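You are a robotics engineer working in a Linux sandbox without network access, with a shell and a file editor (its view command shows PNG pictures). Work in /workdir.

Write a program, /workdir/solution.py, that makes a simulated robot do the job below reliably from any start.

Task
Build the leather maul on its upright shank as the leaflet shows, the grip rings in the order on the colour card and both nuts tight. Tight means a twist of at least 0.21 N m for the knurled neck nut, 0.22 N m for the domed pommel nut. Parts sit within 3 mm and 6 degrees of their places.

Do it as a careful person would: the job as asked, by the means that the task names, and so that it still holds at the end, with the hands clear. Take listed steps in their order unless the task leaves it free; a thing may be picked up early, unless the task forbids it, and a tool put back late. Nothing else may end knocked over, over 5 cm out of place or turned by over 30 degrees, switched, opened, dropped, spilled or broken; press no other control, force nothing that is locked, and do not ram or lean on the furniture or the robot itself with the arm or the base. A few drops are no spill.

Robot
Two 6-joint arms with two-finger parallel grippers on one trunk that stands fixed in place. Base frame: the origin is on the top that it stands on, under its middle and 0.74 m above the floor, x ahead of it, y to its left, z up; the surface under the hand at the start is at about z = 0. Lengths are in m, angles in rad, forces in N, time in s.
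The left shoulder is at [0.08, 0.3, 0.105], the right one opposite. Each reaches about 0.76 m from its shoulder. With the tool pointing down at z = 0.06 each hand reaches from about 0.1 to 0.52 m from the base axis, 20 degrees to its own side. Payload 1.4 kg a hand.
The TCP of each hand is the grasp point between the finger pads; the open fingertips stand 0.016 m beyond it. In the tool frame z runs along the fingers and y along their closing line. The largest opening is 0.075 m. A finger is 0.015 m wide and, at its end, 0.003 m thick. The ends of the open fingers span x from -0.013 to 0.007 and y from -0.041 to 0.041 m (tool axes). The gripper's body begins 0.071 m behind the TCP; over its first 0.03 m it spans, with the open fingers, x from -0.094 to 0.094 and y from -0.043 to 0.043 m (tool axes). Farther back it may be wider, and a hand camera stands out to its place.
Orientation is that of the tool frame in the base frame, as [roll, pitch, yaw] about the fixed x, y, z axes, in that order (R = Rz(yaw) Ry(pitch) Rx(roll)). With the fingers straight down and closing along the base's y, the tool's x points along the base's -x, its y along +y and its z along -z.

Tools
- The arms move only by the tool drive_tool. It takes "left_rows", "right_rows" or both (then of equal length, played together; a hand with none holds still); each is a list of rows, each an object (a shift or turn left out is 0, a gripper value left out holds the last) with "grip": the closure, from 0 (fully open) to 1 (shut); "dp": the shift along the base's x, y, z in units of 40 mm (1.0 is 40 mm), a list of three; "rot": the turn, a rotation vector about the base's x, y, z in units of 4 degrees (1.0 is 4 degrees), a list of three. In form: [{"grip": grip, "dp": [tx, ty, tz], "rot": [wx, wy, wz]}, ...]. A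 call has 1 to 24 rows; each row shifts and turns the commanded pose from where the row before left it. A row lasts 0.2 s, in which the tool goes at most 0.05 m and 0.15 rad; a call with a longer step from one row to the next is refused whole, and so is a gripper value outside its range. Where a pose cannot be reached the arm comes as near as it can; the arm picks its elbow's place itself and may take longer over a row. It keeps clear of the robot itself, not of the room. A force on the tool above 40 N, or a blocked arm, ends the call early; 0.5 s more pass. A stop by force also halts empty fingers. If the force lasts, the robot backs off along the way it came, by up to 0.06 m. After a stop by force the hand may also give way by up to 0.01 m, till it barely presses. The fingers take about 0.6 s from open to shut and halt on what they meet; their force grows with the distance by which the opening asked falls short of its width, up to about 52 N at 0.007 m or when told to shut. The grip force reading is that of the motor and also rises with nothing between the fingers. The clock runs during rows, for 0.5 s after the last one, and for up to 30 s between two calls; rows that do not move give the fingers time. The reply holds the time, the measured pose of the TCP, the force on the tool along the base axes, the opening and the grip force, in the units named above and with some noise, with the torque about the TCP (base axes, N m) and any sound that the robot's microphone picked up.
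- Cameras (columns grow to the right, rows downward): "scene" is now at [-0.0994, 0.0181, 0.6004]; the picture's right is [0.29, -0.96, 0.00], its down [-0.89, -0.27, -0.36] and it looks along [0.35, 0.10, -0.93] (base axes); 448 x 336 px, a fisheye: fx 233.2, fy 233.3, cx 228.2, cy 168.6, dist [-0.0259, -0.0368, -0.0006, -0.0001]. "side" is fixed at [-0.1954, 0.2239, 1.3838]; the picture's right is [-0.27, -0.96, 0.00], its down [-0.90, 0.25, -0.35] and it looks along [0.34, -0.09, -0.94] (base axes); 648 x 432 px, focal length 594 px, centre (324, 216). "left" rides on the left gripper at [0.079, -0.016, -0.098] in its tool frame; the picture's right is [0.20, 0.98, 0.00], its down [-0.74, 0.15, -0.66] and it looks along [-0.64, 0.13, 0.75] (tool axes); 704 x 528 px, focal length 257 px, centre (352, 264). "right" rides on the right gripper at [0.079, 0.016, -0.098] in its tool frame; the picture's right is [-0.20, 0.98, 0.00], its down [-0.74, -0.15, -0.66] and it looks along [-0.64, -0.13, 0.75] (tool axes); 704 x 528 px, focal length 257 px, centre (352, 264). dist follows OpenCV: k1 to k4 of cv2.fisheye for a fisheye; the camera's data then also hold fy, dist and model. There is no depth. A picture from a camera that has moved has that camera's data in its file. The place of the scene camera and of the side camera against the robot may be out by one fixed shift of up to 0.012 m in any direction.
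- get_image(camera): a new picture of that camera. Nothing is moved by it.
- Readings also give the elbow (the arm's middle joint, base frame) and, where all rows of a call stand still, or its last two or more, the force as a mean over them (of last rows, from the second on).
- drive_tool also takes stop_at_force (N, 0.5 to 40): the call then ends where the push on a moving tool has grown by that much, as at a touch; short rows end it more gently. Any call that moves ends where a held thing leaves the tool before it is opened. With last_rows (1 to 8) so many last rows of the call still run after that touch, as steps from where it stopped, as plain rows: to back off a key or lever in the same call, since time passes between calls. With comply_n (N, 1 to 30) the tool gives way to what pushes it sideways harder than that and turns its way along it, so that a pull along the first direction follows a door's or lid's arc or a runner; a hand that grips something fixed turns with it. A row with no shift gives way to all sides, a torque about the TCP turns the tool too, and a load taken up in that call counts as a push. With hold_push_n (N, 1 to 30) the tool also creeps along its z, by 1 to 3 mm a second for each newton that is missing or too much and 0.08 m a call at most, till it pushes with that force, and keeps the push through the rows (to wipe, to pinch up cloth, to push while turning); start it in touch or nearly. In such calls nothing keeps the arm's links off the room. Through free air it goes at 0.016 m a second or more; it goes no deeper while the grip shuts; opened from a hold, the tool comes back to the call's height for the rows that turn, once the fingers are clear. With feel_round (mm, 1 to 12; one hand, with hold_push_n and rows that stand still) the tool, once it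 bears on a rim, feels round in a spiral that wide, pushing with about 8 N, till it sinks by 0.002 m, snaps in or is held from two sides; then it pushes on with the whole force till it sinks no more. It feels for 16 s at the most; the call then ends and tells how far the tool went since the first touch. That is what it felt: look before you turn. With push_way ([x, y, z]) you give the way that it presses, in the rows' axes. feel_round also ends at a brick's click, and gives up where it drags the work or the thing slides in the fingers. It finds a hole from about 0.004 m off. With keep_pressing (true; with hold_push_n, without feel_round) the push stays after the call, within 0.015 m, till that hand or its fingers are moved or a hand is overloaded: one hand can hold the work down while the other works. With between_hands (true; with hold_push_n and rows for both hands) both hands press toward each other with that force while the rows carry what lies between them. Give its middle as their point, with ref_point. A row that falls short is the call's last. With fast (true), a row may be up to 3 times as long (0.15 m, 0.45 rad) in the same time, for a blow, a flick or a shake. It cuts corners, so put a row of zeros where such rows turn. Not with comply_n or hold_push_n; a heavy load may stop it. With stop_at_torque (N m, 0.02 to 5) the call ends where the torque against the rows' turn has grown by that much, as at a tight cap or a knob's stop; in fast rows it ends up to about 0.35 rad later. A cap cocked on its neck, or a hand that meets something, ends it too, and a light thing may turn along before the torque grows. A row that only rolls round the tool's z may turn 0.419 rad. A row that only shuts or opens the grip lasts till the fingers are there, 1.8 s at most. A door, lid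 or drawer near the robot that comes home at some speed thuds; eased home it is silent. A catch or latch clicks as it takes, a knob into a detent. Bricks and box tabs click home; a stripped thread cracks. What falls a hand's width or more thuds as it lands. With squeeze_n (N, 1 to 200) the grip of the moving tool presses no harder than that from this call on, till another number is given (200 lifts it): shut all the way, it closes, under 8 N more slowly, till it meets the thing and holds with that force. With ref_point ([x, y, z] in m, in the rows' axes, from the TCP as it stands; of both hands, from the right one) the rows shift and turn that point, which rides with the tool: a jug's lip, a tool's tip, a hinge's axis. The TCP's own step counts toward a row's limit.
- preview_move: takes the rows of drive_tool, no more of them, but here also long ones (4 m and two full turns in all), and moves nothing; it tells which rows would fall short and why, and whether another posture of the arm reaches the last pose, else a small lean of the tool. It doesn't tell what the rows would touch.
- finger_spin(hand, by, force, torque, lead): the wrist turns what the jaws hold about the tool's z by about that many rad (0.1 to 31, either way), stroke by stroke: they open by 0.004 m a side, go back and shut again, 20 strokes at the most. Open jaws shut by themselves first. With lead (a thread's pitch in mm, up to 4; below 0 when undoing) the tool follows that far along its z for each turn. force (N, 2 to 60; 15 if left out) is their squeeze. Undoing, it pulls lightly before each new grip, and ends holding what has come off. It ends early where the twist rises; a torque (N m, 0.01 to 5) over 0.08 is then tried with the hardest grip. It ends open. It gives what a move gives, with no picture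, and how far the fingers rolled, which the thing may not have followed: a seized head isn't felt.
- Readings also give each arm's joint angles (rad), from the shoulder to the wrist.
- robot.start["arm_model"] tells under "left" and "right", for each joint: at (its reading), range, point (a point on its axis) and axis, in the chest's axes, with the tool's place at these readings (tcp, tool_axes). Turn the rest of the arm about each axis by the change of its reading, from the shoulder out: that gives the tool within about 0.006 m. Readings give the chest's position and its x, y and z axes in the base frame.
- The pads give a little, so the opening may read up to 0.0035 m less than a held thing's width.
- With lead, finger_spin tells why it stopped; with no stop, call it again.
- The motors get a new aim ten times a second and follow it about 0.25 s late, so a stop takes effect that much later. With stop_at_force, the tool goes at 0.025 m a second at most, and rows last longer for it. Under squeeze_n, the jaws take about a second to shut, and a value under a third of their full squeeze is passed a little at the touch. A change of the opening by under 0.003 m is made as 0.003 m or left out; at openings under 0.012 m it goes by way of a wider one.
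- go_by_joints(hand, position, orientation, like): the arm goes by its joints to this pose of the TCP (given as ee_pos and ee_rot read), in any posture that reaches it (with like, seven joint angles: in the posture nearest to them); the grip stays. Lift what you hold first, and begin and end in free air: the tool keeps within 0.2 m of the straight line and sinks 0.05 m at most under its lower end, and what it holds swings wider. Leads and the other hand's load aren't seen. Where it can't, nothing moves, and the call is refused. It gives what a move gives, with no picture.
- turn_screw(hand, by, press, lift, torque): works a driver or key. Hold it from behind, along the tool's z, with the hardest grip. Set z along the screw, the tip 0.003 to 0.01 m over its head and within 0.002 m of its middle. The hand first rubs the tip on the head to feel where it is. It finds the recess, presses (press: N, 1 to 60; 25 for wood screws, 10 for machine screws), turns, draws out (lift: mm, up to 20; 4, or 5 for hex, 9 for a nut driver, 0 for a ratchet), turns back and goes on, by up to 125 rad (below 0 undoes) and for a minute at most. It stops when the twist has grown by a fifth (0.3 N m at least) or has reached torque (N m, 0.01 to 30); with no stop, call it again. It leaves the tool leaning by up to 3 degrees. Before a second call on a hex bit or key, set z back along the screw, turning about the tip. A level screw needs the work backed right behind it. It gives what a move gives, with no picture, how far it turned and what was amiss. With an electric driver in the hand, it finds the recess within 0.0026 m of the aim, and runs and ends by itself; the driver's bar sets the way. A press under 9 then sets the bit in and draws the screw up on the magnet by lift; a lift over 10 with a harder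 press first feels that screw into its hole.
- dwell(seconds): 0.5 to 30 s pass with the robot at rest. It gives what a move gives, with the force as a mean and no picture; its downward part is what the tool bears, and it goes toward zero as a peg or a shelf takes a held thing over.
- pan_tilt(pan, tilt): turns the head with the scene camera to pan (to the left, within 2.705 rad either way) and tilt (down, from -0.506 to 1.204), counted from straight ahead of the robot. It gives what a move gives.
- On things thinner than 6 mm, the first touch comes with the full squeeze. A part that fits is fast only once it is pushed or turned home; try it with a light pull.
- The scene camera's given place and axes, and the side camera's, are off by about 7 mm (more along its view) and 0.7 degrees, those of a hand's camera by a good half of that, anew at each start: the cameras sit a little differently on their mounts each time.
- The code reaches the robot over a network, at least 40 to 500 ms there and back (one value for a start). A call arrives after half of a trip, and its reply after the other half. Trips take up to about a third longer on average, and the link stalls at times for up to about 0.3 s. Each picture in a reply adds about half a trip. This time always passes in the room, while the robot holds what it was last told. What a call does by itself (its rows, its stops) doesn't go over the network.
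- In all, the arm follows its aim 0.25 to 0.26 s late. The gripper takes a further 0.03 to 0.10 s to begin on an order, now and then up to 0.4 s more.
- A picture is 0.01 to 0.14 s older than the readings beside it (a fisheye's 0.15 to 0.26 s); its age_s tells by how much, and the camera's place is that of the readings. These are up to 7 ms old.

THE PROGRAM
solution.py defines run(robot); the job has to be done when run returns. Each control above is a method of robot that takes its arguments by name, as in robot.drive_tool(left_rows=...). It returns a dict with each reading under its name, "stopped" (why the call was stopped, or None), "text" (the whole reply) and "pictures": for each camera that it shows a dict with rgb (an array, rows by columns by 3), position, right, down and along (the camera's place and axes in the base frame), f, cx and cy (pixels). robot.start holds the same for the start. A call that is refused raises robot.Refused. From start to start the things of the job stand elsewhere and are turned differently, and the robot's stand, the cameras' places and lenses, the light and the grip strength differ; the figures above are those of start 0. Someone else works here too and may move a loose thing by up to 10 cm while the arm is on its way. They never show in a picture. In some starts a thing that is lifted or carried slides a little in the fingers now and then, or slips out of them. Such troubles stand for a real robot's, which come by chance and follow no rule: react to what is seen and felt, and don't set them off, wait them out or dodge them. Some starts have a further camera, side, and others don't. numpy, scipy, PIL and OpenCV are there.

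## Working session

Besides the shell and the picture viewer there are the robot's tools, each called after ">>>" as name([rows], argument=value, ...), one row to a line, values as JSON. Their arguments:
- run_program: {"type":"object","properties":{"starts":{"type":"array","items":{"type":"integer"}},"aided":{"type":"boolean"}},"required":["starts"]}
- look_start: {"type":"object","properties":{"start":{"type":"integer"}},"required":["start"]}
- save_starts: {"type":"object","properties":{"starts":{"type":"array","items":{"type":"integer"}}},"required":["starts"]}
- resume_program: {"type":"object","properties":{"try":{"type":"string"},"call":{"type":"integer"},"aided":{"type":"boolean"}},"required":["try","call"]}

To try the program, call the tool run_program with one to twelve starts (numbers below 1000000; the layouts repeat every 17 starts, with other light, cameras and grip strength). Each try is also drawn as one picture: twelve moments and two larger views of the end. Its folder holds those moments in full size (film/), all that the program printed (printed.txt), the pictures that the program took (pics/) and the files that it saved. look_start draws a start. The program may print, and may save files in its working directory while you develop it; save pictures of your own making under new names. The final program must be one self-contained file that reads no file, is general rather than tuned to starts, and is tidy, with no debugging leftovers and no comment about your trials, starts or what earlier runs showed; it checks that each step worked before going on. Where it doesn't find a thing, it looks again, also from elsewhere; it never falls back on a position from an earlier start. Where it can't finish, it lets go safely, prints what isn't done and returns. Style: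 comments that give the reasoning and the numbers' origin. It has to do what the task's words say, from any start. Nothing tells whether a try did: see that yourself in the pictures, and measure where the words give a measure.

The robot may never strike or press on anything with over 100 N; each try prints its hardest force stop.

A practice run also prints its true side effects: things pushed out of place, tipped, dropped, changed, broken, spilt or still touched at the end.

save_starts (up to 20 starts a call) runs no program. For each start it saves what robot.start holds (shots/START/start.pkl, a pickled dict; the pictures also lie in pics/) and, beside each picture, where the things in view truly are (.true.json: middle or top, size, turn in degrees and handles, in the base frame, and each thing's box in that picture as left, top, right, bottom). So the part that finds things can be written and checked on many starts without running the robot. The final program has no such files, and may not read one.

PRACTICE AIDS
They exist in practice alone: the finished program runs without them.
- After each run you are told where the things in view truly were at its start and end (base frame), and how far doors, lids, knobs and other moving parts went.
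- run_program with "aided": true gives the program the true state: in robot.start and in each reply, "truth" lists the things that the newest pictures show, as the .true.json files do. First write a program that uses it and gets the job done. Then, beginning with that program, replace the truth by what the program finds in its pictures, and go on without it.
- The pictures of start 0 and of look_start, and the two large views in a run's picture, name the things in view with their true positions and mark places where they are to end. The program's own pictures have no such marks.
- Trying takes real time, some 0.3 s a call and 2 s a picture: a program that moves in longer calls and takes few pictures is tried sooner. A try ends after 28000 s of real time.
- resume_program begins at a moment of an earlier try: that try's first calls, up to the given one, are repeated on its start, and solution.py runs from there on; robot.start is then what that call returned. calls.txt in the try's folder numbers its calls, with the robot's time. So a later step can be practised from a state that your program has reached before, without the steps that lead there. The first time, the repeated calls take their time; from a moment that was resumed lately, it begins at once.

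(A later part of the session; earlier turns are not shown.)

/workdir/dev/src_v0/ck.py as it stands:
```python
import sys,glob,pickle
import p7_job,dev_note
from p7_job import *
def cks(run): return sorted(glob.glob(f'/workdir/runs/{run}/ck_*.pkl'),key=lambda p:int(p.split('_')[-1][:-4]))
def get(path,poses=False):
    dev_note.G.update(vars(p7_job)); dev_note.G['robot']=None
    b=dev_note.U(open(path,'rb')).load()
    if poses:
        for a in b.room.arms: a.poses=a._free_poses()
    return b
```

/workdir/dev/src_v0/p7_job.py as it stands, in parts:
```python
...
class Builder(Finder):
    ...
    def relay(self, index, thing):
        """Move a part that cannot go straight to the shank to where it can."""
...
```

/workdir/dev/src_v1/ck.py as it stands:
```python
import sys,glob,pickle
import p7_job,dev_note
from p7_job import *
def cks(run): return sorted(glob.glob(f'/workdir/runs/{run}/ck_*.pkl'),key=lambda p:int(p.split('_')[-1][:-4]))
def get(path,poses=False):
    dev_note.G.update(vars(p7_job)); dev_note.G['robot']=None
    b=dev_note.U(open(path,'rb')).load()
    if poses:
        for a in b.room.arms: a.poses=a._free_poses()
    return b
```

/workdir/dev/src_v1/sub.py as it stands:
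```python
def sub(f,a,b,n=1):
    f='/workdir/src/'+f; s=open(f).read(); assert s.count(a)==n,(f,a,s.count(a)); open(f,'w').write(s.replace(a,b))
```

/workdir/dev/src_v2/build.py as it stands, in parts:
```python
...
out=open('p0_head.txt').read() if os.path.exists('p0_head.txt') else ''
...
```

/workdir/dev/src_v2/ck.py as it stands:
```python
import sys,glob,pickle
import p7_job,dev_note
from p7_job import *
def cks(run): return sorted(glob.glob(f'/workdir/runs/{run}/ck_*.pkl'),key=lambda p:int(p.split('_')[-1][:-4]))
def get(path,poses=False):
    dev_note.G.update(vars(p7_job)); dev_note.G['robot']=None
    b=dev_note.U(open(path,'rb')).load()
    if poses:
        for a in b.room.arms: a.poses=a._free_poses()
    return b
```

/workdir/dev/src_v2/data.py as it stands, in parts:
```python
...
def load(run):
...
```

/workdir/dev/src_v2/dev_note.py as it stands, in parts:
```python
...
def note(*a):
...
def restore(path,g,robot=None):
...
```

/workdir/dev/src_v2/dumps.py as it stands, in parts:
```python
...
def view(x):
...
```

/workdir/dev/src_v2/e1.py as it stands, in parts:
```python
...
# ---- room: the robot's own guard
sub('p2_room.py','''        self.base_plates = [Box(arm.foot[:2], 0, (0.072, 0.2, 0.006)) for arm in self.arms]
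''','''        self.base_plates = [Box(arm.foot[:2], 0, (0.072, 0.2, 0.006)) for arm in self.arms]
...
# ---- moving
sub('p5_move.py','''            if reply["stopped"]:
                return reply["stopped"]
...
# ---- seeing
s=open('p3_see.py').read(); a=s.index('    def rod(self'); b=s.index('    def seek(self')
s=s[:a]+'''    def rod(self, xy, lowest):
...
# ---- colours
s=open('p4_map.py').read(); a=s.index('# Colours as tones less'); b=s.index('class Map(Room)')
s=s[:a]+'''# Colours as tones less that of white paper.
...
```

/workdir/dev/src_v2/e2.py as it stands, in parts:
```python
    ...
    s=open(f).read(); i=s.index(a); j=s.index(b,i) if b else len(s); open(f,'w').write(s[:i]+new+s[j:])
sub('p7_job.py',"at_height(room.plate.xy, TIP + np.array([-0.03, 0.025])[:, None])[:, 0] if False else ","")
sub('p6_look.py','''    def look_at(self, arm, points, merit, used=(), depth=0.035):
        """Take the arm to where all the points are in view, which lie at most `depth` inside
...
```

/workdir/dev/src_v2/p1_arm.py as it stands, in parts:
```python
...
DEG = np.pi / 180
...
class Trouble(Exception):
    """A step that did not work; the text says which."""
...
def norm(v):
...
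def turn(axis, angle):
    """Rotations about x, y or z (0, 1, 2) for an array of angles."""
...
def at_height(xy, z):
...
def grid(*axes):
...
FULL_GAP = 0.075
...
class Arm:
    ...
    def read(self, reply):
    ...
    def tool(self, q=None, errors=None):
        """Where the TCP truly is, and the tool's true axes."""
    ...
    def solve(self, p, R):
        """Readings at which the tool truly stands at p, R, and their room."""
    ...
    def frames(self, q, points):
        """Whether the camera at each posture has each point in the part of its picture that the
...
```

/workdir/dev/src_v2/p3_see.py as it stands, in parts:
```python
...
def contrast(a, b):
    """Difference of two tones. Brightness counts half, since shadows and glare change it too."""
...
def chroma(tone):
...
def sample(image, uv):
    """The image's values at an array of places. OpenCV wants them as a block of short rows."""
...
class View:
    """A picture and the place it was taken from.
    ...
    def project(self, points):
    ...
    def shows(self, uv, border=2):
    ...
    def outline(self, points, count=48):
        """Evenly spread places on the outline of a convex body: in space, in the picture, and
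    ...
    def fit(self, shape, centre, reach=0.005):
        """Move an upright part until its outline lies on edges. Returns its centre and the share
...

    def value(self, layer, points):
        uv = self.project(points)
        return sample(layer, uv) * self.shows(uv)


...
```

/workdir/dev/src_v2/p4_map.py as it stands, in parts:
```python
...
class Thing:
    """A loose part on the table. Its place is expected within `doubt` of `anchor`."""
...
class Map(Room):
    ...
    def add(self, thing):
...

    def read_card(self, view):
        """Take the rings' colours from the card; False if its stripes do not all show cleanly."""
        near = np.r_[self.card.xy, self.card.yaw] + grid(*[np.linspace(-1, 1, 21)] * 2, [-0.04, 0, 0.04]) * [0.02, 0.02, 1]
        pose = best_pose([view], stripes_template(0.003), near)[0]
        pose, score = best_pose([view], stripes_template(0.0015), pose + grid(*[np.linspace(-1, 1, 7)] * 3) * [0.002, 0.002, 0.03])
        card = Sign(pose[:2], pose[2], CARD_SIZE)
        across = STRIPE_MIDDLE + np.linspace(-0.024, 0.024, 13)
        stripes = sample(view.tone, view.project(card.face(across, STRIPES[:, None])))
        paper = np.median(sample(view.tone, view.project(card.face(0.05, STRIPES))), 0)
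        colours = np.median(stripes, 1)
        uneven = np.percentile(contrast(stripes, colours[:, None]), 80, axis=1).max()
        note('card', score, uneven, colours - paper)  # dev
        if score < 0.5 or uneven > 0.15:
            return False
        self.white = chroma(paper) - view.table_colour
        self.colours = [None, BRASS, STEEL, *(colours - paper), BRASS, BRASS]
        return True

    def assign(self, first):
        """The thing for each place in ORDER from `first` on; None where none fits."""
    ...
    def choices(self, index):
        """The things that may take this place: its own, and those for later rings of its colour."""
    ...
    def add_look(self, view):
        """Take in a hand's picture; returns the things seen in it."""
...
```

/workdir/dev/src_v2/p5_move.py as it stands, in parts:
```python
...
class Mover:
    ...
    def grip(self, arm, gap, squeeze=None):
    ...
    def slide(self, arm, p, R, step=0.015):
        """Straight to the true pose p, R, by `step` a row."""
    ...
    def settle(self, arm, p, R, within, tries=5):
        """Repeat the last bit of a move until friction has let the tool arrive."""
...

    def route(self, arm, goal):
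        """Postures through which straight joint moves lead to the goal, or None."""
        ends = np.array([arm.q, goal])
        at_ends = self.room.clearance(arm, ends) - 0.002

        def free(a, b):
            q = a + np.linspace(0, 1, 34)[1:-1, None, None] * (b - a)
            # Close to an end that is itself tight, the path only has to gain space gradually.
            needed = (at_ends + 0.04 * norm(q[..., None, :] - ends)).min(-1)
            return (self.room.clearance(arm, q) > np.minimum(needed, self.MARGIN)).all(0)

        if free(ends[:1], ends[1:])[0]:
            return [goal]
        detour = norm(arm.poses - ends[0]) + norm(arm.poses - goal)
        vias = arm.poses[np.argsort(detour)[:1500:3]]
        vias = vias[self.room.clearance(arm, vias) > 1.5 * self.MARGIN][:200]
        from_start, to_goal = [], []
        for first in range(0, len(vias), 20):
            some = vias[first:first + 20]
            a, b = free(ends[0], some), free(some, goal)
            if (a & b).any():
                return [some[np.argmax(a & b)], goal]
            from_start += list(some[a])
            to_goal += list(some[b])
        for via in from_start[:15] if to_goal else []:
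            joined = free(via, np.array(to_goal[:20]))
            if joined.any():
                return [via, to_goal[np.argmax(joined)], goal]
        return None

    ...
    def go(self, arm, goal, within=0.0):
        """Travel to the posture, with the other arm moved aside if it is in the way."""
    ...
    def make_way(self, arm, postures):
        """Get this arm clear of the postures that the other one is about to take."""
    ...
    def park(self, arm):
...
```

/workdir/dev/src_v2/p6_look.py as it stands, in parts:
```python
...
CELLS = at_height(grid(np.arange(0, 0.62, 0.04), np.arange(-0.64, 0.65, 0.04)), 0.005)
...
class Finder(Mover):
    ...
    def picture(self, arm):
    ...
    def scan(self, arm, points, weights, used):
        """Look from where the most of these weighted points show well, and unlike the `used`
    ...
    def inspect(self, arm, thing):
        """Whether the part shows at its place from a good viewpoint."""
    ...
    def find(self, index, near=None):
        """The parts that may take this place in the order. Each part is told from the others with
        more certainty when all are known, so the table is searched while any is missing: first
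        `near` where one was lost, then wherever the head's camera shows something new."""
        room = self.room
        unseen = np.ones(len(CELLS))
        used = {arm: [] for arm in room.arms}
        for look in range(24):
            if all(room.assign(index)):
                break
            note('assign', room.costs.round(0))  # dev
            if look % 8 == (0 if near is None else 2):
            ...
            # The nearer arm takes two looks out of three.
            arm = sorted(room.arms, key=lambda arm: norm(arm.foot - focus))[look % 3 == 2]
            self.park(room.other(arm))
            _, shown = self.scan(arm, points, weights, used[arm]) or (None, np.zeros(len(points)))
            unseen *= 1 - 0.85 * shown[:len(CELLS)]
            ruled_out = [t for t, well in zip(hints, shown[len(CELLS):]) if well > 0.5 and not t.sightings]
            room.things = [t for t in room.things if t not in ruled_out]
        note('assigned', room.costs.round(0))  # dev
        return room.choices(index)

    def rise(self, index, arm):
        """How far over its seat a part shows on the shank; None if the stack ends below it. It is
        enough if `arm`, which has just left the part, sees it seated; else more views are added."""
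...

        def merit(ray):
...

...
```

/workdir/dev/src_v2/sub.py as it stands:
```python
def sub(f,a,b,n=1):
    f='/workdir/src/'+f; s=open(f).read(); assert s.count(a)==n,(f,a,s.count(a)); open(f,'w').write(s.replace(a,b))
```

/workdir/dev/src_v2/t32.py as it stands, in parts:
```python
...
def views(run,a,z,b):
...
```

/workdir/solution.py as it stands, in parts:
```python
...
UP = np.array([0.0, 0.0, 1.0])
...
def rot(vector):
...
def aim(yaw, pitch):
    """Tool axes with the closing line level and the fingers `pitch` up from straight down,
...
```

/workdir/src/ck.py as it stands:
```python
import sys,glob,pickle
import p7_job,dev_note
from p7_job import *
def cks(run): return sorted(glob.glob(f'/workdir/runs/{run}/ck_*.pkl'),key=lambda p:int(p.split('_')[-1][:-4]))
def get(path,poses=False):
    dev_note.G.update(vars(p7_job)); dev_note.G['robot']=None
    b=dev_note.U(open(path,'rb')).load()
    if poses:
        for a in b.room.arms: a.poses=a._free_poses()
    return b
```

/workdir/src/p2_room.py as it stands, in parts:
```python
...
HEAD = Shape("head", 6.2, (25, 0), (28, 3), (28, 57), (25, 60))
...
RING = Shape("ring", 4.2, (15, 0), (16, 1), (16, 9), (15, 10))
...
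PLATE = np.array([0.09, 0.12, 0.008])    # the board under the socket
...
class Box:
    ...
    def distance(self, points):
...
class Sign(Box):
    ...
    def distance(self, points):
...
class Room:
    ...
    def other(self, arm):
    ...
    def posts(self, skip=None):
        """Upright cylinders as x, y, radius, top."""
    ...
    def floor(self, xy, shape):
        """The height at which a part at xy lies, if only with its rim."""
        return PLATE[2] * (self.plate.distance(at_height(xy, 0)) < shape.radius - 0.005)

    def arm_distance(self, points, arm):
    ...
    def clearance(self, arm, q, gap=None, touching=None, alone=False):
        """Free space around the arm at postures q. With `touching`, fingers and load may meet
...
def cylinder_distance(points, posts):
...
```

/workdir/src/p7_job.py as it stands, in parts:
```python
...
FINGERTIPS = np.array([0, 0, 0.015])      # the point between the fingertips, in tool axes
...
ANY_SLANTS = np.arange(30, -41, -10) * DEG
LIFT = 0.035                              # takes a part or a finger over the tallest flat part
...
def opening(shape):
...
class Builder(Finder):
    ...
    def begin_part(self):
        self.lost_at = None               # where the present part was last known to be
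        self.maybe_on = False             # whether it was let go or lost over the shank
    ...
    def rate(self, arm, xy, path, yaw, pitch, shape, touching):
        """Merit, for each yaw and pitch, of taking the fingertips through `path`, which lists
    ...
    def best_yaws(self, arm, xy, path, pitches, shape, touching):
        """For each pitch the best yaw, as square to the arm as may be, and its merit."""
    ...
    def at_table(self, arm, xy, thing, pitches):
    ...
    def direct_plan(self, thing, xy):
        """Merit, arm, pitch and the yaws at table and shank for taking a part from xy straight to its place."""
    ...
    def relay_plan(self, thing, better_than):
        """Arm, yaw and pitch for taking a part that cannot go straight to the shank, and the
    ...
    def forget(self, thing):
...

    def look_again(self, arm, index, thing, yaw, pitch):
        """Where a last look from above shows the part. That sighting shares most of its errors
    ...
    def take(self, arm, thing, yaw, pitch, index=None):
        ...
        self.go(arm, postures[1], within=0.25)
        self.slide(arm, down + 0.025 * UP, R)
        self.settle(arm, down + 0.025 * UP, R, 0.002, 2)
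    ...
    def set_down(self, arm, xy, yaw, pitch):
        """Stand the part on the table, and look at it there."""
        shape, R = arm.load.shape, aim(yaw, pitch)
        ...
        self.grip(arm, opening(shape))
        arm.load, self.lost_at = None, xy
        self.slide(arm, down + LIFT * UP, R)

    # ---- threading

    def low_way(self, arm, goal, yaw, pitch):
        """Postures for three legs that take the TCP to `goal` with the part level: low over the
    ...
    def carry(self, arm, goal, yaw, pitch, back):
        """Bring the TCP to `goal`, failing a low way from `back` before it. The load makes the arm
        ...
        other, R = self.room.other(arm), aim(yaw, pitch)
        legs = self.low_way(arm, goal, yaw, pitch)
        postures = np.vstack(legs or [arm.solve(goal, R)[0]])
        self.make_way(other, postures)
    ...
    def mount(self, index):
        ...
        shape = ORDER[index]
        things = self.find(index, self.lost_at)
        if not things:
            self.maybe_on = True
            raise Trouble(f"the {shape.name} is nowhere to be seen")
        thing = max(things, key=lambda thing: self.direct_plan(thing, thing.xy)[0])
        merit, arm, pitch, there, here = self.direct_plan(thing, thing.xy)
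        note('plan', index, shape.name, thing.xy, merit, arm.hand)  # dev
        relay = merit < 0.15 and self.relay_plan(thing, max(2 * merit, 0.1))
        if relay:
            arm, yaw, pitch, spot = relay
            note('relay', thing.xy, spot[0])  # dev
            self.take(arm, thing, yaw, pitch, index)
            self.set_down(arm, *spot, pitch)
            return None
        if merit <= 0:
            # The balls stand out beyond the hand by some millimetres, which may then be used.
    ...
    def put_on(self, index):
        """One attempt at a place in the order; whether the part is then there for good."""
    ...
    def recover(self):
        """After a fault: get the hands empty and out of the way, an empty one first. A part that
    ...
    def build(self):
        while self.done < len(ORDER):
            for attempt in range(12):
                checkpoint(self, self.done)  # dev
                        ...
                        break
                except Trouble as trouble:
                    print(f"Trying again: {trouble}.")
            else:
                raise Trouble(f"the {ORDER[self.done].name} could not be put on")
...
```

```bash
cd /workdir/src; export OMP_NUM_THREADS=1; cat > fix4.py <<'EOF'
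from sub import sub
F='p7_job.py'
old=open(F).read()
a=old.index('    def look_again('); b=old.index('        self.slide(arm, down + 0.025 * UP, R)')
sub(F,old[a:b],'''    def reach_over(self, arm, thing, xy, R):
        """Bring the open hand 0.06 over the part, or in a tight spot just over it."""
        heights = self.room.floor(xy, thing.shape) + thing.shape.hold + np.array([0.06, LIFT, 0])
        q, room = arm.solve(at_height([xy] * 3, heights) - R @ FINGERTIPS, np.array([R] * 3))
        self.make_way(self.room.other(arm), q)
        tight = room[0] < 0.05 or self.room.clearance(arm, q[0]) < 0.004
        self.go(arm, q[int(tight)], within=0.1)

    def look_again(self, arm, index, thing, yaw, pitch):
        """Where a last look from above shows the part. That sighting shares most of its errors
        with the posture in which the part is then taken."""
        room, shape = self.room, thing.shape
        # The tall head fits into the picture only from farther off.
        if shape is not HEAD:
            self.reach_over(arm, thing, thing.xy, aim(yaw, pitch))
        if not (shape is not HEAD and thing in room.add_look(self.view(arm)) or self.inspect(arm, thing)):
            self.forget(thing)
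            raise Trouble(f"the {shape.name} is no longer where it was")
        if thing not in room.choices(index):
            raise Trouble(f"from close by that is not the {shape.name} wanted")
        if self.rate(arm, thing.xy, [(0, shape.hold, 0)], yaw, pitch, shape, thing) < -0.2:
            raise Trouble(f"something has come in the way beside the {shape.name}")
        return thing.sightings[-1].xy

    def take(self, arm, thing, yaw, pitch, index=None):
        """Grip the part and lift it a little; with its `index`, after making sure of it."""
        shape, R = thing.shape, aim(yaw, pitch)
        self.tried.append((arm, thing.xy, R))
        self.make_way(self.room.other(arm), arm.solve(at_height(thing.xy, shape.hold + LIFT), R)[0][None])
        self.grip(arm, opening(shape))
        xy = thing.xy if index is None else self.look_again(arm, index, thing, yaw, pitch)
        floor = self.room.floor(xy, shape)
        centre, down = at_height(xy, floor + shape.middle), at_height(xy, floor + shape.hold) - R @ FINGERTIPS
        self.reach_over(arm, thing, xy, R)
''')
sub(F,'''        arm.load, self.lost_at = None, xy
        self.slide(arm, down + LIFT * UP, R)
''','''        arm.load, self.lost_at = None, xy
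        self.room.add(Thing(xy, shape, 0.04))
        self.slide(arm, down + LIFT * UP, R)
''')
sub(F,'"""Stand the part on the table, and look at it there."""','"""Stand the part on the table."""')
sub(F,'''        legs = self.low_way(arm, goal, yaw, pitch)
''','''        legs = self.low_way(arm, goal, yaw, pitch) or self.sidestep(arm) and self.low_way(arm, goal, yaw, pitch)
''')
sub('p5_move.py','''    def route(self, arm, goal):
''','''    def sidestep(self, arm):
        """Leave a tight spot on the level, by 0.06 toward the most space; False if none is to be gained."""
        p, R = arm.tool()
        ends = p + np.linspace(0, 0.06, 5)[:, None, None] * turn(2, np.arange(16) * np.pi / 8)[..., 0]
        q, room = arm.solve(ends, R)
        free = np.minimum(room / 10, self.room.clearance(arm, q))
        gain = (free[-1] - free[0]) * (free.min(0) > min(free[0, 0] - 0.001, 0.005))
        if gain.max() > 0.002:
            self.slide(arm, ends[-1, gain.argmax()], R)
        return gain.max() > 0.002

    def route(self, arm, goal):
''')
sub('p3_see.py','''    def value(self, layer, points):
''','''    def stands_out(self, points, shifts, slack):
        """For each shift in space, how well the outline of a body, give or take `slack`, parts one
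        colour that is not the table's from what is around it (0 to 1); NaN out of the picture."""
        rim, _, normals = self.outline(points, 24)
        uv = self.project(rim + shifts[:, None])
        step = normals * np.maximum(slack * self.f[0] / norm(rim[0] + shifts - self.p), 1.2)[:, None, None]
        inner, outer = (sample(self.tone, uv + k * step) for k in (-1, 1))
        even = np.exp(-(norm(chroma(inner - inner.mean(1, keepdims=True))) / 0.3) ** 2)
        score = np.tanh(contrast(inner, outer) / 0.25) * (1 - sample(self.table, uv - step)) * even
        return np.where(self.shows(uv).all(1), score.mean(1), np.nan)

    def value(self, layer, points):
''')
sub('p4_map.py','''    def read_card(self, view):
''','''    def fallen(self, views, shape, xy, span, skip):
        """Centre and axis of a part that lies flat or on edge within `span` of xy, and how well
        that fits the views. Places where things other than `skip` stand are left out."""
        axes = [np.eye(3), *turn(2, np.arange(24) * np.pi / 12) @ turn(1, np.pi / 2)]
        best = 0, at_height(xy, 0), UP
        for step, count in ((0.004, int(span / 0.004)), (0.001, 5)):
            spots = at_height(best[1][:2] + step * grid(*[np.arange(-count, count + 1)] * 2), 0)
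            spots = spots[cylinder_distance(spots, self.posts(skip)) > 0.5 * shape.radius]
            # Over the plate's edge a part leans, and its middle is about half as much raised.
            spots[:, 2] = PLATE[2] * np.clip(1 - self.plate.distance(spots) / shape.radius, 0, 1)
            best = 0, *best[1:]
            for R in axes[:13 if shape.bore else None] if len(spots) else []:
                points = at_height(xy, 0) + shape.points @ R.T
                points[:, 2] -= points[:, 2].min()
                scores = np.array([view.stands_out(points, spots - at_height(xy, 0), 0.7 * step) for view in views])
                # Two views at least have to show it; one more may be blocked.
                score = np.nansum(scores, 0) / np.maximum(np.isfinite(scores).sum(0), 2.5)
                k = score.argmax()
                best = max(best, (score[k], spots[k] + points[:, 2].max() / 2 * UP, R[:, 2]), key=lambda item: item[0])
        return best

    def read_card(self, view):
''')
EOF
python3 fix4.py
cat > t33.py <<'EOF'
from t32 import *
import time
L=cks('025_start36'); b=get([p for p in L if int(p.split('_')[-1][:-4])>570][0]); room=b.room
V=views('025_start36',630,760,b); c=np.array([.219,.163,.016])
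V=[v for v in V if v.arm.frames(v.q,c[None])[0][0] and norm(c-v.p)<.4]; print([(v.n,round(float(norm(c-v.p)),2)) for v in V])
rng=np.random.default_rng(0)
for i in range(8):
    vs=[V[k] for k in rng.choice(len(V),3,replace=False)]; t0=time.time()
    xy=c[:2]+rng.uniform(-.07,.07,2)
    print([v.n for v in vs],room.fallen(vs,RING,xy,.1,None),round(time.time()-t0,1),'| empty',room.fallen(vs,RING,np.array([.28,.08]),.04,None)[0].round(2))
t=[t for t in room.things if t.shape is RING][0]
for t in room.things:
  c=at_height(t.xy,.005); W=[v for v in views('025_start36',1,100,b) if v.arm.frames(v.q,c[None])[0][0] and norm(c-v.p)<.35][:3]
  print(t.shape.name,t.xy,len(W),room.fallen(W,t.shape,t.xy,.03,t))
EOF
python3 t33.py; grep -o '"leather grip ring"[^}]*' ../runs/025_start36/calls.txt | head -1
```

```text
[(636, 0.26), (643, 0.17), (645, 0.2), (651, 0.26), (660, 0.17), (662, 0.22), (668, 0.26), (676, 0.17), (678, 0.2), (685, 0.26), (689, 0.17), (691, 0.19), (697, 0.26), (703, 0.18), (705, 0.19), (711, 0.26), (719, 0.18), (721, 0.2), (727, 0.26), (735, 0.27)]
[697, 689, 711] (np.float64(0.7625304063161215), array([0.21 , 0.164, 0.016]), array([-0.5  ,  0.866,  0.   ])) 0.5 | empty 0.6
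[636, 727, 697] (np.float64(0.7794700463612875), array([0.21 , 0.163, 0.016]), array([-0.5  ,  0.866,  0.   ])) 0.5 | empty 0.67
[689, 721, 662] (np.float64(0.5878396034240723), array([0.211, 0.164, 0.016]), array([-0.5  ,  0.866,  0.   ])) 0.5 | empty 0.4
[705, 636, 735] (np.float64(0.7010122140248617), array([0.211, 0.164, 0.016]), array([-0.5  ,  0.866,  0.   ])) 0.5 | empty 0.55
[685, 643, 662] (np.float64(0.6828083992004395), array([0.211, 0.164, 0.016]), array([-0.5  ,  0.866,  0.   ])) 0.6 | empty 0.45
[697, 685, 636] (np.float64(0.7828879356384277), array([0.211, 0.164, 0.016]), array([-0.5  ,  0.866,  0.   ])) 0.6 | empty 0.67
[705, 727, 676] (np.float64(0.6931635538736979), array([0.21 , 0.163, 0.016]), array([-0.5  ,  0.866,  0.   ])) 0.5 | empty 0.48
[691, 645, 719] (np.float64(0.6643591721852621), array([0.212, 0.164, 0.016]), array([-0.5  ,  0.866,  0.   ])) 0.5 | empty 0.39
ring [0.462 0.05 ] 2 (np.float64(0.3892772674560547), array([0.464, 0.049, 0.005]), array([0., 0., 1.]))
small washer [ 0.385 -0.322] 2 (np.float64(0.6228274345397949), array([ 0.385, -0.323,  0.004]), array([0., 0., 1.]))
pommel nut [ 0.406 -0.109] 3 (np.float64(0.6798748970031738), array([ 0.405, -0.109,  0.011]), array([0., 0., 1.]))
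```

```bash
cd /workdir/src; export OMP_NUM_THREADS=1; cat > t34.py <<'EOF'
from t32 import *
L=cks('025_start36'); b=get([p for p in L if int(p.split('_')[-1][:-4])>570][0]); room=b.room
V={v.n:v for v in views('025_start36',630,730,b)}
vs=[V[k] for k in (697,685,662)]
print(room.plate.xy,room.plate.yaw,room.built)
s,c,a=room.fallen(vs,RING,np.array([.28,.08]),.04,None); print(s,c,a)
T=[]
for v in vs:
    im=v.rgb.copy(); R=rot(np.cross(UP,a)*np.pi/2)
    for u in v.outline(c+RING.points@R.T)[1]: cv2.circle(im,tuple(u.astype(int)),1,(255,0,0))
    T.append(im)
cv2.imwrite('/workdir/view/a.png',np.hstack(T[::2])[...,::-1])
EOF
python3 t34.py
```

```text
[0.32  0.011] 0.0 0.172
0.584211270014445 [0.284 0.055 0.013] [0. 0. 1.]
```

View /workdir/view/a.png

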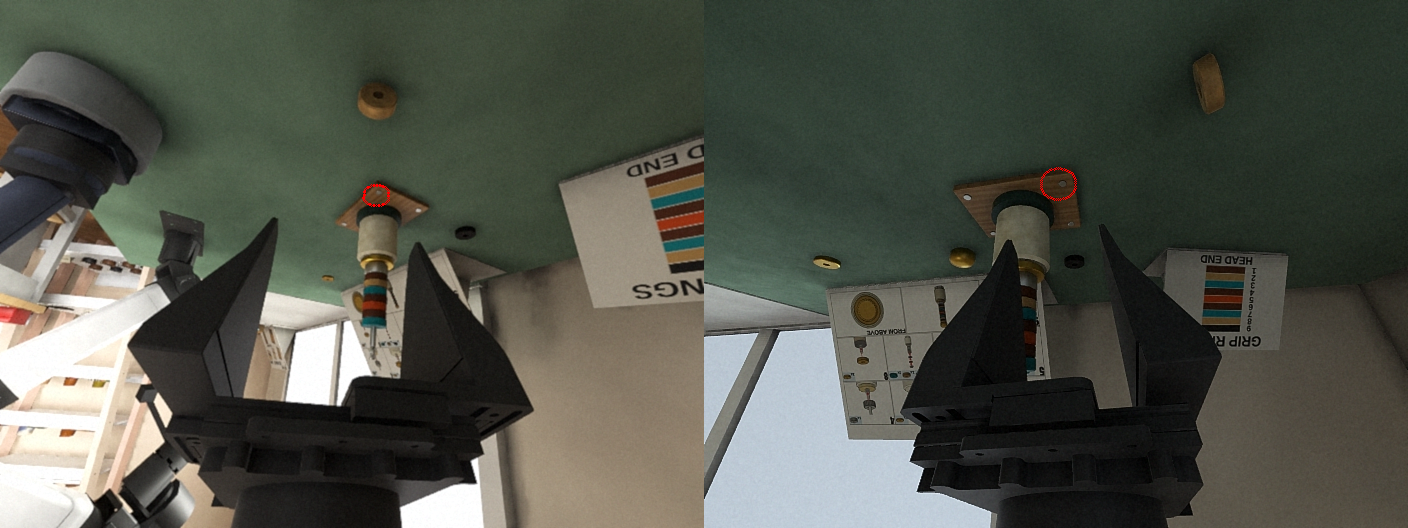

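```bash
cd /workdir/src; export OMP_NUM_THREADS=1; cat > fix5.py <<'EOF'
from sub import sub
sub('p3_see.py','''        return np.where(self.shows(uv).all(1), score.mean(1), np.nan)
''','''        # A corner of the plate has such an outline too, but not on all sides.
        sectors = np.sort(score.reshape(len(shifts), 8, -1).mean(2))
        return np.where(self.shows(uv).all(1), np.sqrt(sectors[:, :2].mean(1) * score.mean(1)), np.nan)
''')
EOF
python3 fix5.py; python3 t33.py | cut -c1-200 | sed 's/np.float64//; s/array//g'
```

```text
[(636, 0.26), (643, 0.17), (645, 0.2), (651, 0.26), (660, 0.17), (662, 0.22), (668, 0.26), (676, 0.17), (678, 0.2), (685, 0.26), (689, 0.17), (691, 0.19), (697, 0.26), (703, 0.18), (705, 0.19), (711, 
[697, 689, 711] ((0.7029398282368978), ([0.21 , 0.164, 0.016]), ([-0.5  ,  0.866,  0.   ])) 0.6 | empty 0.37
[636, 727, 697] ((0.7499615351359049), ([0.21 , 0.163, 0.016]), ([-0.5  ,  0.866,  0.   ])) 0.6 | empty 0.49
[689, 721, 662] ((0.45536990960439044), ([0.211, 0.163, 0.016]), ([-0.5  ,  0.866,  0.   ])) 0.5 | empty 0.25
[705, 636, 735] ((0.6282527446746826), ([0.211, 0.164, 0.016]), ([-0.5  ,  0.866,  0.   ])) 0.6 | empty 0.37
[685, 643, 662] ((0.5588950316111246), ([0.211, 0.164, 0.016]), ([-0.5  ,  0.866,  0.   ])) 0.6 | empty 0.33
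[697, 685, 636] ((0.7523541450500488), ([0.211, 0.164, 0.016]), ([-0.5  ,  0.866,  0.   ])) 0.6 | empty 0.48
[705, 727, 676] ((0.6010292768478394), ([0.21 , 0.163, 0.016]), ([-0.259,  0.966,  0.   ])) 0.6 | empty 0.31
[691, 645, 719] ((0.5738306045532227), ([0.212, 0.164, 0.016]), ([-0.5  ,  0.866,  0.   ])) 0.6 | empty 0.28
ring [0.462 0.05 ] 2 ((0.3031727075576782), ([0.464, 0.049, 0.005]), ([0., 0., 1.]))
small washer [ 0.385 -0.322] 2 ((0.5487122535705566), ([ 0.385, -0.322,  0.004]), ([0., 0., 1.]))
pommel nut [ 0.406 -0.109] 3 ((0.576221227645874), ([ 0.406, -0.109,  0.011]), ([0., 0., 1.]))
```

```bash
cd /workdir/src; export OMP_NUM_THREADS=1; cat > fix6.py <<'EOF'
from sub import sub
sub('p3_see.py','''parts one
        colour that is not the table's from what is around it (0 to 1); NaN out of the picture."""''','''parts one
        colour that is not the table's from what is around it (0 to 1)."""''')
sub('p3_see.py','''        return np.where(self.shows(uv).all(1), np.sqrt(sectors[:, :2].mean(1) * score.mean(1)), np.nan)
''','''        return np.sqrt(sectors[:, :2].mean(1) * score.mean(1))
''')
old=open('p4_map.py').read(); a=old.index('    def fallen('); b=old.index('    def read_card(')
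sub('p4_map.py',old[a:b],'''    def fallen(self, views, shape, xy):
        """How well a part that lies flat or on edge within 0.12 of xy fits the views (0 to 1), its
        centre and its axis. A thing known at xy may be this part; the others' places are left out."""
        skip = next((t for t in self.things if norm(t.xy - xy) < 0.02), None)
        on_edge = turn(2, np.arange(0, 180 if shape.bore else 360, 15) * DEG) @ turn(1, np.pi / 2)
        for step, count in ((0.004, 30), (0.001, 5)):
            spots = at_height(xy + step * grid(*[np.arange(-count, count + 1)] * 2), 0)
            # Over the plate's edge a part leans, and so is raised less.
            raised = np.clip(1 - self.plate.distance(spots) / shape.radius, 0, 1)
            framed = np.array([view.arm.frames(view.q, spots)[0] for view in views])
            # It takes three views to be sure, and the plate's corners look somewhat like parts.
            weights = framed / np.maximum(framed.sum(0), 3) * (1 - 0.2 * raised)
            weights *= cylinder_distance(spots, self.posts(skip)) > 0.5 * shape.radius
            spots[:, 2], fits = PLATE[2] * raised, []
            for R in (np.eye(3), *on_edge):
                points = shape.points @ R.T
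                middle = at_height(xy, -points[:, 2].min())
                shifts = spots - at_height(xy, 0)
                score = (weights * [view.stands_out(middle + points, shifts, 0.7 * step) for view in views]).sum(0)
                fits.append((score.max(), middle + shifts[score.argmax()], R[:, 2]))
            best = max(fits, key=lambda fit: fit[0])
            xy = best[1][:2]
        return best

''')
sub('p6_look.py','''    def rise(self, index, arm):
''','''    def surround(self, xy):
        """Up to five views of the table round xy, from different sides."""
        weights, views = np.exp(-(norm(CELLS[:, :2] - xy) / 0.08) ** 2), []
        for arm in sorted(self.room.arms, key=lambda arm: -norm(arm.foot[:2] - xy)):
            self.park(self.room.other(arm))
            used = []
            for _ in range(5 - len(views) if arm.foot[1] * xy[1] > 0 else 2 * (abs(xy[1]) < 0.15)):
                seen = self.scan(arm, CELLS, weights, used)
                views += [View(seen[0], arm, self.room.table_colour)] if seen else []
        return views

    def rise(self, index, arm):
''')
sub('p2_room.py','''        """The height at which a part at xy lies, if only with its rim."""
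        return PLATE[2] * (self.plate.distance(at_height(xy, 0)) < shape.radius - 0.005)
''','''        """How much the plate raises a part at xy: 5 mm if it leans on the edge, 8 mm if on top."""
        return 0.006 * (self.plate.distance(at_height(xy, 0)) < shape.radius - 0.005)
''')
F='p7_job.py'
sub(F,'''    # ---- threading
''','''    def relay(self, thing, better_than, index=None):
        """Move a part to where it can be taken to the shank from; False if there is no way."""
        plan = self.relay_plan(thing, better_than)
        if plan:
            arm, yaw, pitch, spot = plan
            note('relay', thing.xy, spot[0])  # dev
            self.take(arm, thing, yaw, pitch, index)
            self.set_down(arm, *spot, pitch)
        return bool(plan)

    def topple(self, thing, centre, axis):
        """Push a part that stands on edge over with shut fingers, three quarters of the way up.
        The pommel has to fall on its base."""
        shape, plans = thing.shape, []
        z = centre[2] + shape.radius / 2
        for way in [-axis, axis] if shape.bore else [-axis]:
            start, end = centre[:2] - (shape.middle + 0.02) * way[:2], centre[:2] + shape.radius * way[:2]
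            for arm in self.room.arms:
                yaws, merits = self.best_yaws(arm, start, [(0, z, 0), (0, z + LIFT, 0)], ANY_SLANTS, shape, thing)
                merits = np.minimum(merits, self.rate(arm, end, [(0, z, 0), (0, z + LIFT, 0)], yaws, ANY_SLANTS, shape, thing))
                merits = merits - (self.room.distance(at_height(end + 0.005 * way[:2], 0), thing) < shape.radius) / 2
                k = merits.argmax()
                plans.append((merits[k], arm, aim(yaws[k], ANY_SLANTS[k]), start, end))
        merit, arm, R, start, end = max(plans, key=lambda plan: plan[0])
        note('topple', merit, arm.hand, start, end)  # dev
        if merit < -0.5:
            raise Trouble(f"the {shape.name} stands on edge out of reach")
        self.tried.append((arm, start, R))
        path = at_height([start, start, end, end], z + LIFT * np.array([1, 0, 0, 1])) - R @ FINGERTIPS
        self.grip(arm, 0)
        self.go(arm, arm.solve(path[0], R)[0])
        self.settle(arm, path[0], R, 0.003, 2)
        self.settle(arm, path[1], R, 0.002, 2)
        self.slide(arm, path[2], R, step=0.006)
        self.slide(arm, path[3], R)
        self.grip(arm, FULL_GAP)
        thing.xy = thing.anchor = self.lost_at = end

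    def put_right(self, shape):
        """See whether the part has fallen on edge or onto the plate near where it was lost, and
        if so get it flat on the table."""
        room, views = self.room, self.surround(self.lost_at)
        score, centre, axis = room.fallen(views, shape, self.lost_at) if views else (0, None, None)
        note('fallen', len(views), score, centre, axis)  # dev
        if score < 0.25 or axis[2] > 0.5 and not room.floor(centre[:2], shape):
            return False
        thing = Thing(centre[:2], shape, 0.04)
        room.things = [t for t in room.things if norm(t.xy - thing.xy) > 0.02]
        room.add(thing)
        if axis[2] > 0.5:
            return self.relay(thing, 0.1)
        self.topple(thing, centre, axis)
        return True

    # ---- threading
''')
sub(F,'''        relay = merit < 0.15 and self.relay_plan(thing, max(2 * merit, 0.1))
        if relay:
            arm, yaw, pitch, spot = relay
            note('relay', thing.xy, spot[0])  # dev
            self.take(arm, thing, yaw, pitch, index)
            self.set_down(arm, *spot, pitch)
            return None
''','''        if merit < 0.15 and self.relay(thing, max(2 * merit, 0.1), index):
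            return None
''')
sub(F,'''        things = self.find(index, self.lost_at)
''','''        self.find(index, self.lost_at)
        # On edge a part can pass for a flat one from one side, and then fails from another.
        if self.lost_at is not None and (self.faults > 1 or not all(self.room.assign(index))):
            self.faults = 0
            if self.put_right(shape):
                return None
        things = self.room.choices(index)
''')
sub(F,'''        self.lost_at = None               # where''','''        self.faults = 0                   # since it was last seen to how the present part lies
        self.lost_at = None               # where''')
sub(F,'''                except Trouble as trouble:
                    print(f"Trying again: {trouble}.")''','''                except Trouble as trouble:
                    self.faults += 1
                    print(f"Trying again: {trouble}.")''')
sub(F,'for attempt in range(12):','for attempt in range(14):')
sub('p6_look.py','''        """The parts that may take this place in the order. Each part is told from the others with
        more certainty when all are known, so the table is searched while any is missing: first
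        `near` where one was lost, then wherever the head's camera shows something new."""''','''        """Each part is told from the others with more certainty when all are known. So the table
        is searched while any from `index` on is missing: first `near` where one was lost, then
        wherever the head's camera shows something new."""''')
sub('p6_look.py','''        return room.choices(index)
''','')
EOF
python3 fix6.py; python3 build.py dev
cat > resume.py <<'EOF'
b=restore('025_start36/ck_575.pkl'); b.faults=1
b.room.arms[0].load.home=(Thing(b.room.arms[0].load.home[0],RING,.04),*b.room.arms[0].load.home[1:])
for a in b.room.arms: a.read(robot.start)
b.recover()
n=b.done
for attempt in range(8):
    try:
        if attempt: b.recover()
        if b.put_on(n): break
    except Trouble as t:
        b.faults+=1; note('TROUBLE',t); print(t)
EOF
grep -n "left the tool" ../runs/025_start36/calls.txt | cut -c1-200 | head; sed -n 570,580p ../runs/025_start36/calls.txt | cut -c1-140
```

```text
2102 lines
570 961.1 s drive_tool
571 962.7 s drive_tool
572 964.5 s drive_tool
573 966.0 s drive_tool
574 968.9 s drive_tool
575 972.7 s drive_tool
576 973.6 s drive_tool
577 974.8 s drive_tool
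578 979.4 s drive_tool
579 984.4 s drive_tool
580 984.6 s get_image
```

>>> resume_program(try="025_start36", call=575, aided=true)

```text
start 36: the program ran to its end; ended at 1299 s after 146 calls; force stops 0; side effects: none; picture: runs/027_start36/film.png
truly, at the start (base frame, m): maul head middle [0.239, 0.142, 0.03], turned 40.0 degrees; wide brass washer middle [0.166, 0.026, 0.004], turned -8.0 degrees; leather grip ring middle [0.232, -0.024, 0.005], turned 77.0 degrees; leather grip ring middle [0.133, 0.24, 0.005], turned 98.0 degrees; leather grip ring middle [0.191, -0.181, 0.005], turned 82.0 degrees; leather grip ring middle [0.331, 0.36, 0.005], turned 130.0 degrees; leather grip ring middle [0.249, 0.231, 0.005], turned 44.0 degrees; leather grip ring middle [0.306, -0.204, 0.005], turned -89.0 degrees; leather grip ring middle [0.34, -0.13, 0.005], turned -31.0 degrees; leather grip ring middle [0.401, -0.038, 0.005], turned 154.0 degrees; leather grip ring middle [0.472, 0.051, 0.005], turned 124.0 degrees; small brass washer middle [0.395, -0.321, 0.004], turned 101.0 degrees; knurled neck nut middle [0.137, -0.085, 0.007], turned -55.0 degrees; domed pommel nut middle [0.417, -0.109, 0.011], turned -25.0 degrees; colour card middle [0.539, 0.269, 0.068], turned -107.0 degrees; leaflet middle [0.586, -0.221, 0.133], turned -90.0 degrees
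truly, at the end (base frame, m): maul head middle [0.33, 0.011, 0.05], turned 47.0 degrees; wide brass washer middle [0.331, 0.01, 0.084], turned 59.0 degrees; leather grip ring middle [0.33, 0.01, 0.157], turned 64.0 degrees; leather grip ring middle [0.33, 0.01, 0.177], turned 53.0 degrees; leather grip ring middle [0.33, 0.01, 0.167], turned 123.0 degrees; leather grip ring middle [0.33, 0.01, 0.107], turned 70.0 degrees; leather grip ring middle [0.329, 0.01, 0.147], turned 22.0 degrees; leather grip ring middle [0.33, 0.01, 0.137], turned -73.0 degrees; leather grip ring middle [0.33, 0.01, 0.127], turned -13.0 degrees; leather grip ring middle [0.33, 0.01, 0.117], turned -164.0 degrees; leather grip ring middle [0.472, 0.051, 0.005], turned 124.0 degrees; small brass washer middle [0.395, -0.321, 0.004], turned 101.0 degrees; knurled neck nut middle [0.33, 0.01, 0.095], turned -41.0 degrees; domed pommel nut middle [0.417, -0.109, 0.011], turned -25.0 degrees; maul shank middle [0.33, 0.01, 0.11], turned -91.0 degrees; colour card middle [0.539, 0.269, 0.068], turned -107.0 degrees
end [1298.5, 721] 42 146
```

```bash
cd /workdir/src; cut -c1-170 ../runs/027_start36/notes.txt | grep -v "rod \|clarity\|part \[" | head -50
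```

```text
[980s #578] assign [25.  4.  1.  0.]
[984s #580] scan left 1 of 3
[984s #580] assign [25.  4.  1.  0.]
[987s #582] scan left 0 of 3
[987s #582] assign [25.  4.  1.  0.]
[1003s #589] scan left 1 of 5
[1003s #589] assign [25.  4.  1.  0.]
[1015s #593] scan right 0 of 5
[1015s #593] assign [25.  4.  1.  0.]
[1027s #597] scan left 2 of 3
[1027s #597] assign [25.  4.  1.  0.]
[1040s #601] scan right 2 of 3
[1040s #601] assign [25.  4.  1.  0.]
[1049s #604] scan left 1 of 3
[1049s #604] assign [25.  4.  1.  0.]
[1052s #606] scan left 0 of 3
[1052s #606] assign [25.  4.  1.  0.]
[1058s #609] scan left 3 of 3
[1058s #609] assign [25.  4.  1.  0.]
[1062s #611] scan left 0 of 3
[1062s #611] assign [25.  4.  1.  0.]
[1086s #624] scan right 0 of 10
[1086s #624] assign [25.  4.  1.  0.]
[1095s #627] scan left 0 of 5
[1095s #627] assign [25.  4.  1.  0.]
[1101s #630] scan right 1 of 5
[1101s #630] assign [25.  4.  1.  0.]
[1111s #633] scan left 1 of 3
[1111s #633] assign [25.  4.  1.  0.]
[1121s #636] scan right 2 of 3
[1121s #636] assign [25.  3.  1.  0.]
[1130s #639] scan left 2 of 3
[1130s #639] assign [25.  4.  1.  0.]
[1136s #641] scan left 0 of 3
[1136s #641] assign [25.  4.  1.  0.]
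[1144s #644] scan left 0 of 3
[1144s #644] assign [25.  4.  1.  0.]
[1166s #656] scan right 0 of 8
[1166s #656] assign [25.  4.  1.  0.]
[1170s #658] scan right 0 of 6
[1170s #658] assign [25.  4.  1.  0.]
[1175s #660] scan right 0 of 4
[1175s #660] assign [25.  4.  1.  0.]
[1185s #663] scan left 0 of 3
[1185s #663] assign [25.  4.  1.  0.]
[1194s #666] scan right 2 of 3
[1194s #666] assign [25.  4.  1.  0.]
[1201s #669] scan right 2 of 3
[1201s #669] assigned [25.  4.  1.  0.]
[1209s #672] scan left 3 of 3
```

```bash
cd /workdir/src; cut -c1-170 ../runs/027_start36/notes.txt | grep -v "rod \|clarity\|part \[" | tail -n +50 | head -30
```

```text
[1209s #672] scan left 3 of 3
[1212s #674] scan left 1 of 3
[1215s #676] scan left 1 of 3
[1217s #678] scan left 1 of 3
[1222s #680] scan left 2 of 3
[1222s #680] fallen 5 0.66 [0.21 0.16 0.02] [-0.5   0.87  0.  ]
[1222s #680] topple 1.0 left [0.2  0.19] [0.22 0.15]
[1243s #689] assign [25.  5.  1.  0.]
[1248s #691] scan left 2 of 4
[1248s #691] assigned [0. 5. 1. 0.]
[1248s #691] plan 10 ring [0.22 0.14] 0.985 right
[1270s #701] take ring right 70 30 off [0.01 0.76 0.88] map [0.07 0.09]
[1273s #703] gap 30.9
[1273s #703] carry [6, 8, 5] 0.032
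[1285s #711] align [ 0.67 -1.69  0.  ]
[1290s #715] aimed [ 0.42 -0.28  6.24]
[1290s #716]    TRUE along,side,up [ 0.64 -0.77  6.  ] tilt 1 model up 6.256
[1294s #717] sunk 9.316 [-0.76  0.02 -9.32] [ 0.2 -0.4 -0.6]
[1295s #718] let down 38.874 37.0 [-0.6 -1.2 -0.6]
[1297s #719] let go 0
[1298s #720] checkpoint on
[1298s #721]    rise 0.5 0.741 this view 0.5 0.741
```

```bash
cd /workdir/src; grep -n "checkpoint [0-9]" ../runs/025_start36/notes.txt | cut -c1-60 | head -14 | tr '\n' ' '; cat > resume.py <<'EOF'
b=restore('025_start36/ck_575.pkl'); room=b.room
room.arms[0].load.home=(Thing(room.arms[0].load.home[0],RING,.04),*room.arms[0].load.home[1:])
for a in room.arms: a.read(robot.start)
b.begin_part(); b.recover()
def place(index,off):
    t=room.choices(index)[0]; m,arm,pitch,yaw,here=b.direct_plan(t,t.xy)
    if m<.15: b.relay(t,.1,index); b.find(index,b.lost_at); return place(index,off)
    b.take(arm,t,yaw,pitch,index); xy=room.plate.xy+off
    fake=Thing(xy,t.shape,.01); room.things.append(fake); y,m=b.at_table(arm,xy,fake,[pitch]); room.things.pop(); note('place',m,arm.hand)
    R=aim(y[0],pitch); down=at_height(xy,.011+t.shape.middle)-R@arm.load.centre
    b.carry(arm,down+LIFT*UP,y[0],pitch,0); b.settle(arm,down,R,.002,3); b.grip(arm,opening(t.shape)); arm.load=None; b.slide(arm,down+.05*UP,R); b.lost_at=xy+[.03,.03]; b.faults=1
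    b.park(arm)
def loop(n):
  for attempt in range(8):
    try:
        if attempt: b.recover()
        if b.put_on(n): break
    except Trouble as t:
        b.faults+=1; note('TROUBLE',t); print(t)
  b.begin_part()
b.lost_at=np.array([.21,.16]); b.put_right(RING); b.find(10,b.lost_at); b.begin_part()
place(10,np.array([-.028,.046])); loop(10)
place(11,np.array([-.052,-.02])); loop(11)
place(12,np.array([0,-.056])); loop(12)
EOF
```

```text
21:[110s #50] checkpoint 0 42:[172s #88] checkpoint 1 61:[217s #118] checkpoint 2 126:[542s #306] checkpoint 3 145:[583s #333] checkpoint 4 151:[615s #354] checkpoint 4 170:[672s #389] checkpoint 5 178:[697s #404] checkpoint 5 199:[760s #439] checkpoint 6 218:[814s #474] checkpoint 7 237:[867s #508] checkpoint 8 256:[908s #536] checkpoint 9 275:[952s #565] checkpoint 10 283:[973s #575] checkpoint 10 
```

>>> resume_program(try="025_start36", call=575, aided=true)

```text
start 36: the program ran to its end; ended at 1022 s after 27 calls; force stops 0; side effects: maul ring is still touched; picture: runs/028_start36/film.png
truly, at the start (base frame, m): maul head middle [0.239, 0.142, 0.03], turned 40.0 degrees; wide brass washer middle [0.166, 0.026, 0.004], turned -8.0 degrees; leather grip ring middle [0.232, -0.024, 0.005], turned 77.0 degrees; leather grip ring middle [0.133, 0.24, 0.005], turned 98.0 degrees; leather grip ring middle [0.191, -0.181, 0.005], turned 82.0 degrees; leather grip ring middle [0.331, 0.36, 0.005], turned 130.0 degrees; leather grip ring middle [0.249, 0.231, 0.005], turned 44.0 degrees; leather grip ring middle [0.306, -0.204, 0.005], turned -89.0 degrees; leather grip ring middle [0.34, -0.13, 0.005], turned -31.0 degrees; leather grip ring middle [0.401, -0.038, 0.005], turned 154.0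 degrees; leather grip ring middle [0.472, 0.051, 0.005], turned 124.0 degrees; small brass washer middle [0.395, -0.321, 0.004], turned 101.0 degrees; knurled neck nut middle [0.137, -0.085, 0.007], turned -55.0 degrees; domed pommel nut middle [0.417, -0.109, 0.011], turned -25.0 degrees; colour card middle [0.539, 0.269, 0.068], turned -107.0 degrees; leaflet middle [0.586, -0.221, 0.133], turned -90.0 degrees
truly, at the end (base frame, m): maul head middle [0.33, 0.01, 0.05], turned 48.0 degrees; wide brass washer middle [0.331, 0.009, 0.084], turned 59.0 degrees; leather grip ring middle [0.332, 0.009, 0.157], turned 58.0 degrees; leather grip ring middle [0.171, 0.241, 0.005], turned 104.0 degrees; leather grip ring middle [0.332, 0.009, 0.167], turned 116.0 degrees; leather grip ring middle [0.331, 0.009, 0.107], turned 70.0 degrees; leather grip ring middle [0.332, 0.009, 0.147], turned 16.0 degrees; leather grip ring middle [0.332, 0.009, 0.137], turned -79.0 degrees; leather grip ring middle [0.331, 0.009, 0.127], turned -19.0 degrees; leather grip ring middle [0.332, 0.009, 0.117], turned -168.0 degrees; leather grip ring middle [0.472, 0.051, 0.005], turned 124.0 degrees; small brass washer middle [0.395, -0.321, 0.004], turned 101.0 degrees; knurled neck nut middle [0.331, 0.009, 0.095], turned -41.0 degrees; domed pommel nut middle [0.417, -0.109, 0.011], turned -25.0 degrees; maul shank middle [0.331, 0.009, 0.11], turned -91.0 degrees; colour card middle [0.539, 0.269, 0.068], turned -107.0 degrees
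Traceback (most recent call last):
  File "/workdir/src/dev_note.py", line 74, in run
    g['note']=note; exec(open('/workdir/src/resume.py').read(),dict(g,robot=L,restore=lambda p:restore('/workdir/runs/'+p,g,L),LAST=LAST))
                    ~~~~^^^^^^^^^^^^^^^^^^^^^^^^^^^^^^^^^^^^^^^^^^^^^^^^^^^^^^^^^^^^^^^^^^^^^^^^^^^^^^^^^^^^^^^^^^^^^^^^^^^^^^^^^^^^^^^^^^
  File "<string>", line 21, in <module>
  File "solution.py", line 1706, in put_right
    return self.relay(thing, 0.1)
           ~~~~~~~~~~^^^^^^^^^^^^
  File "solution.py", line 1662, in relay
    self.take(arm, thing, yaw, pitch, index)
    ~~~~~~~~~^^^^^^^^^^^^^^^^^^^^^^^^^^^^^^^
  File "solution.py", line 1636, in take
    raise Trouble(f"the fingers did not close on the {shape.name}")
<run_path>.Trouble: the fingers did not close on the ring

end [1022.0, 602] 5 27
```

```bash
cd /workdir/src; cut -c1-170 ../runs/028_start36/notes.txt | grep -v "rod \|clarity\|part \[\|assign \|scan\|align\|aimed\|TRUE\|let \|checkp" | head -70
```

```text
[973s #576] carry False 0.046
[1006s #594] fallen 5 0.301 [0.28 0.06 0.01] [0. 0. 1.]
[1006s #594] relay [0.28 0.06] [0.28 0.1 ]
[1020s #601] take ring left -54 30 off [ 0.11 -0.29 -0.2 ] map [0. 0.]
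[1022s #602] Traceback (most recent call last): |   File "/workdir/src/dev_note.py", line 74, in run |     g['note']=note; exec(open('/workdir/src/resume.py').read(),dict
```

```bash
cd /workdir/src; python3 - <<'EOF'
s=open('resume.py').read()
a=s.index('b=restore'); z=s.index('def place')
s="b=restore('025_start36/ck_565.pkl'); room=b.room\nfor a in room.arms: a.read(robot.start)\nb.begin_part()\n"+s[z:]
s=s.replace("b.lost_at=np.array([.21,.16]); b.put_right(RING); b.find(10,b.lost_at); b.begin_part()\n","")
open('resume.py','w').write(s)
EOF
```

```text
(no output)
```

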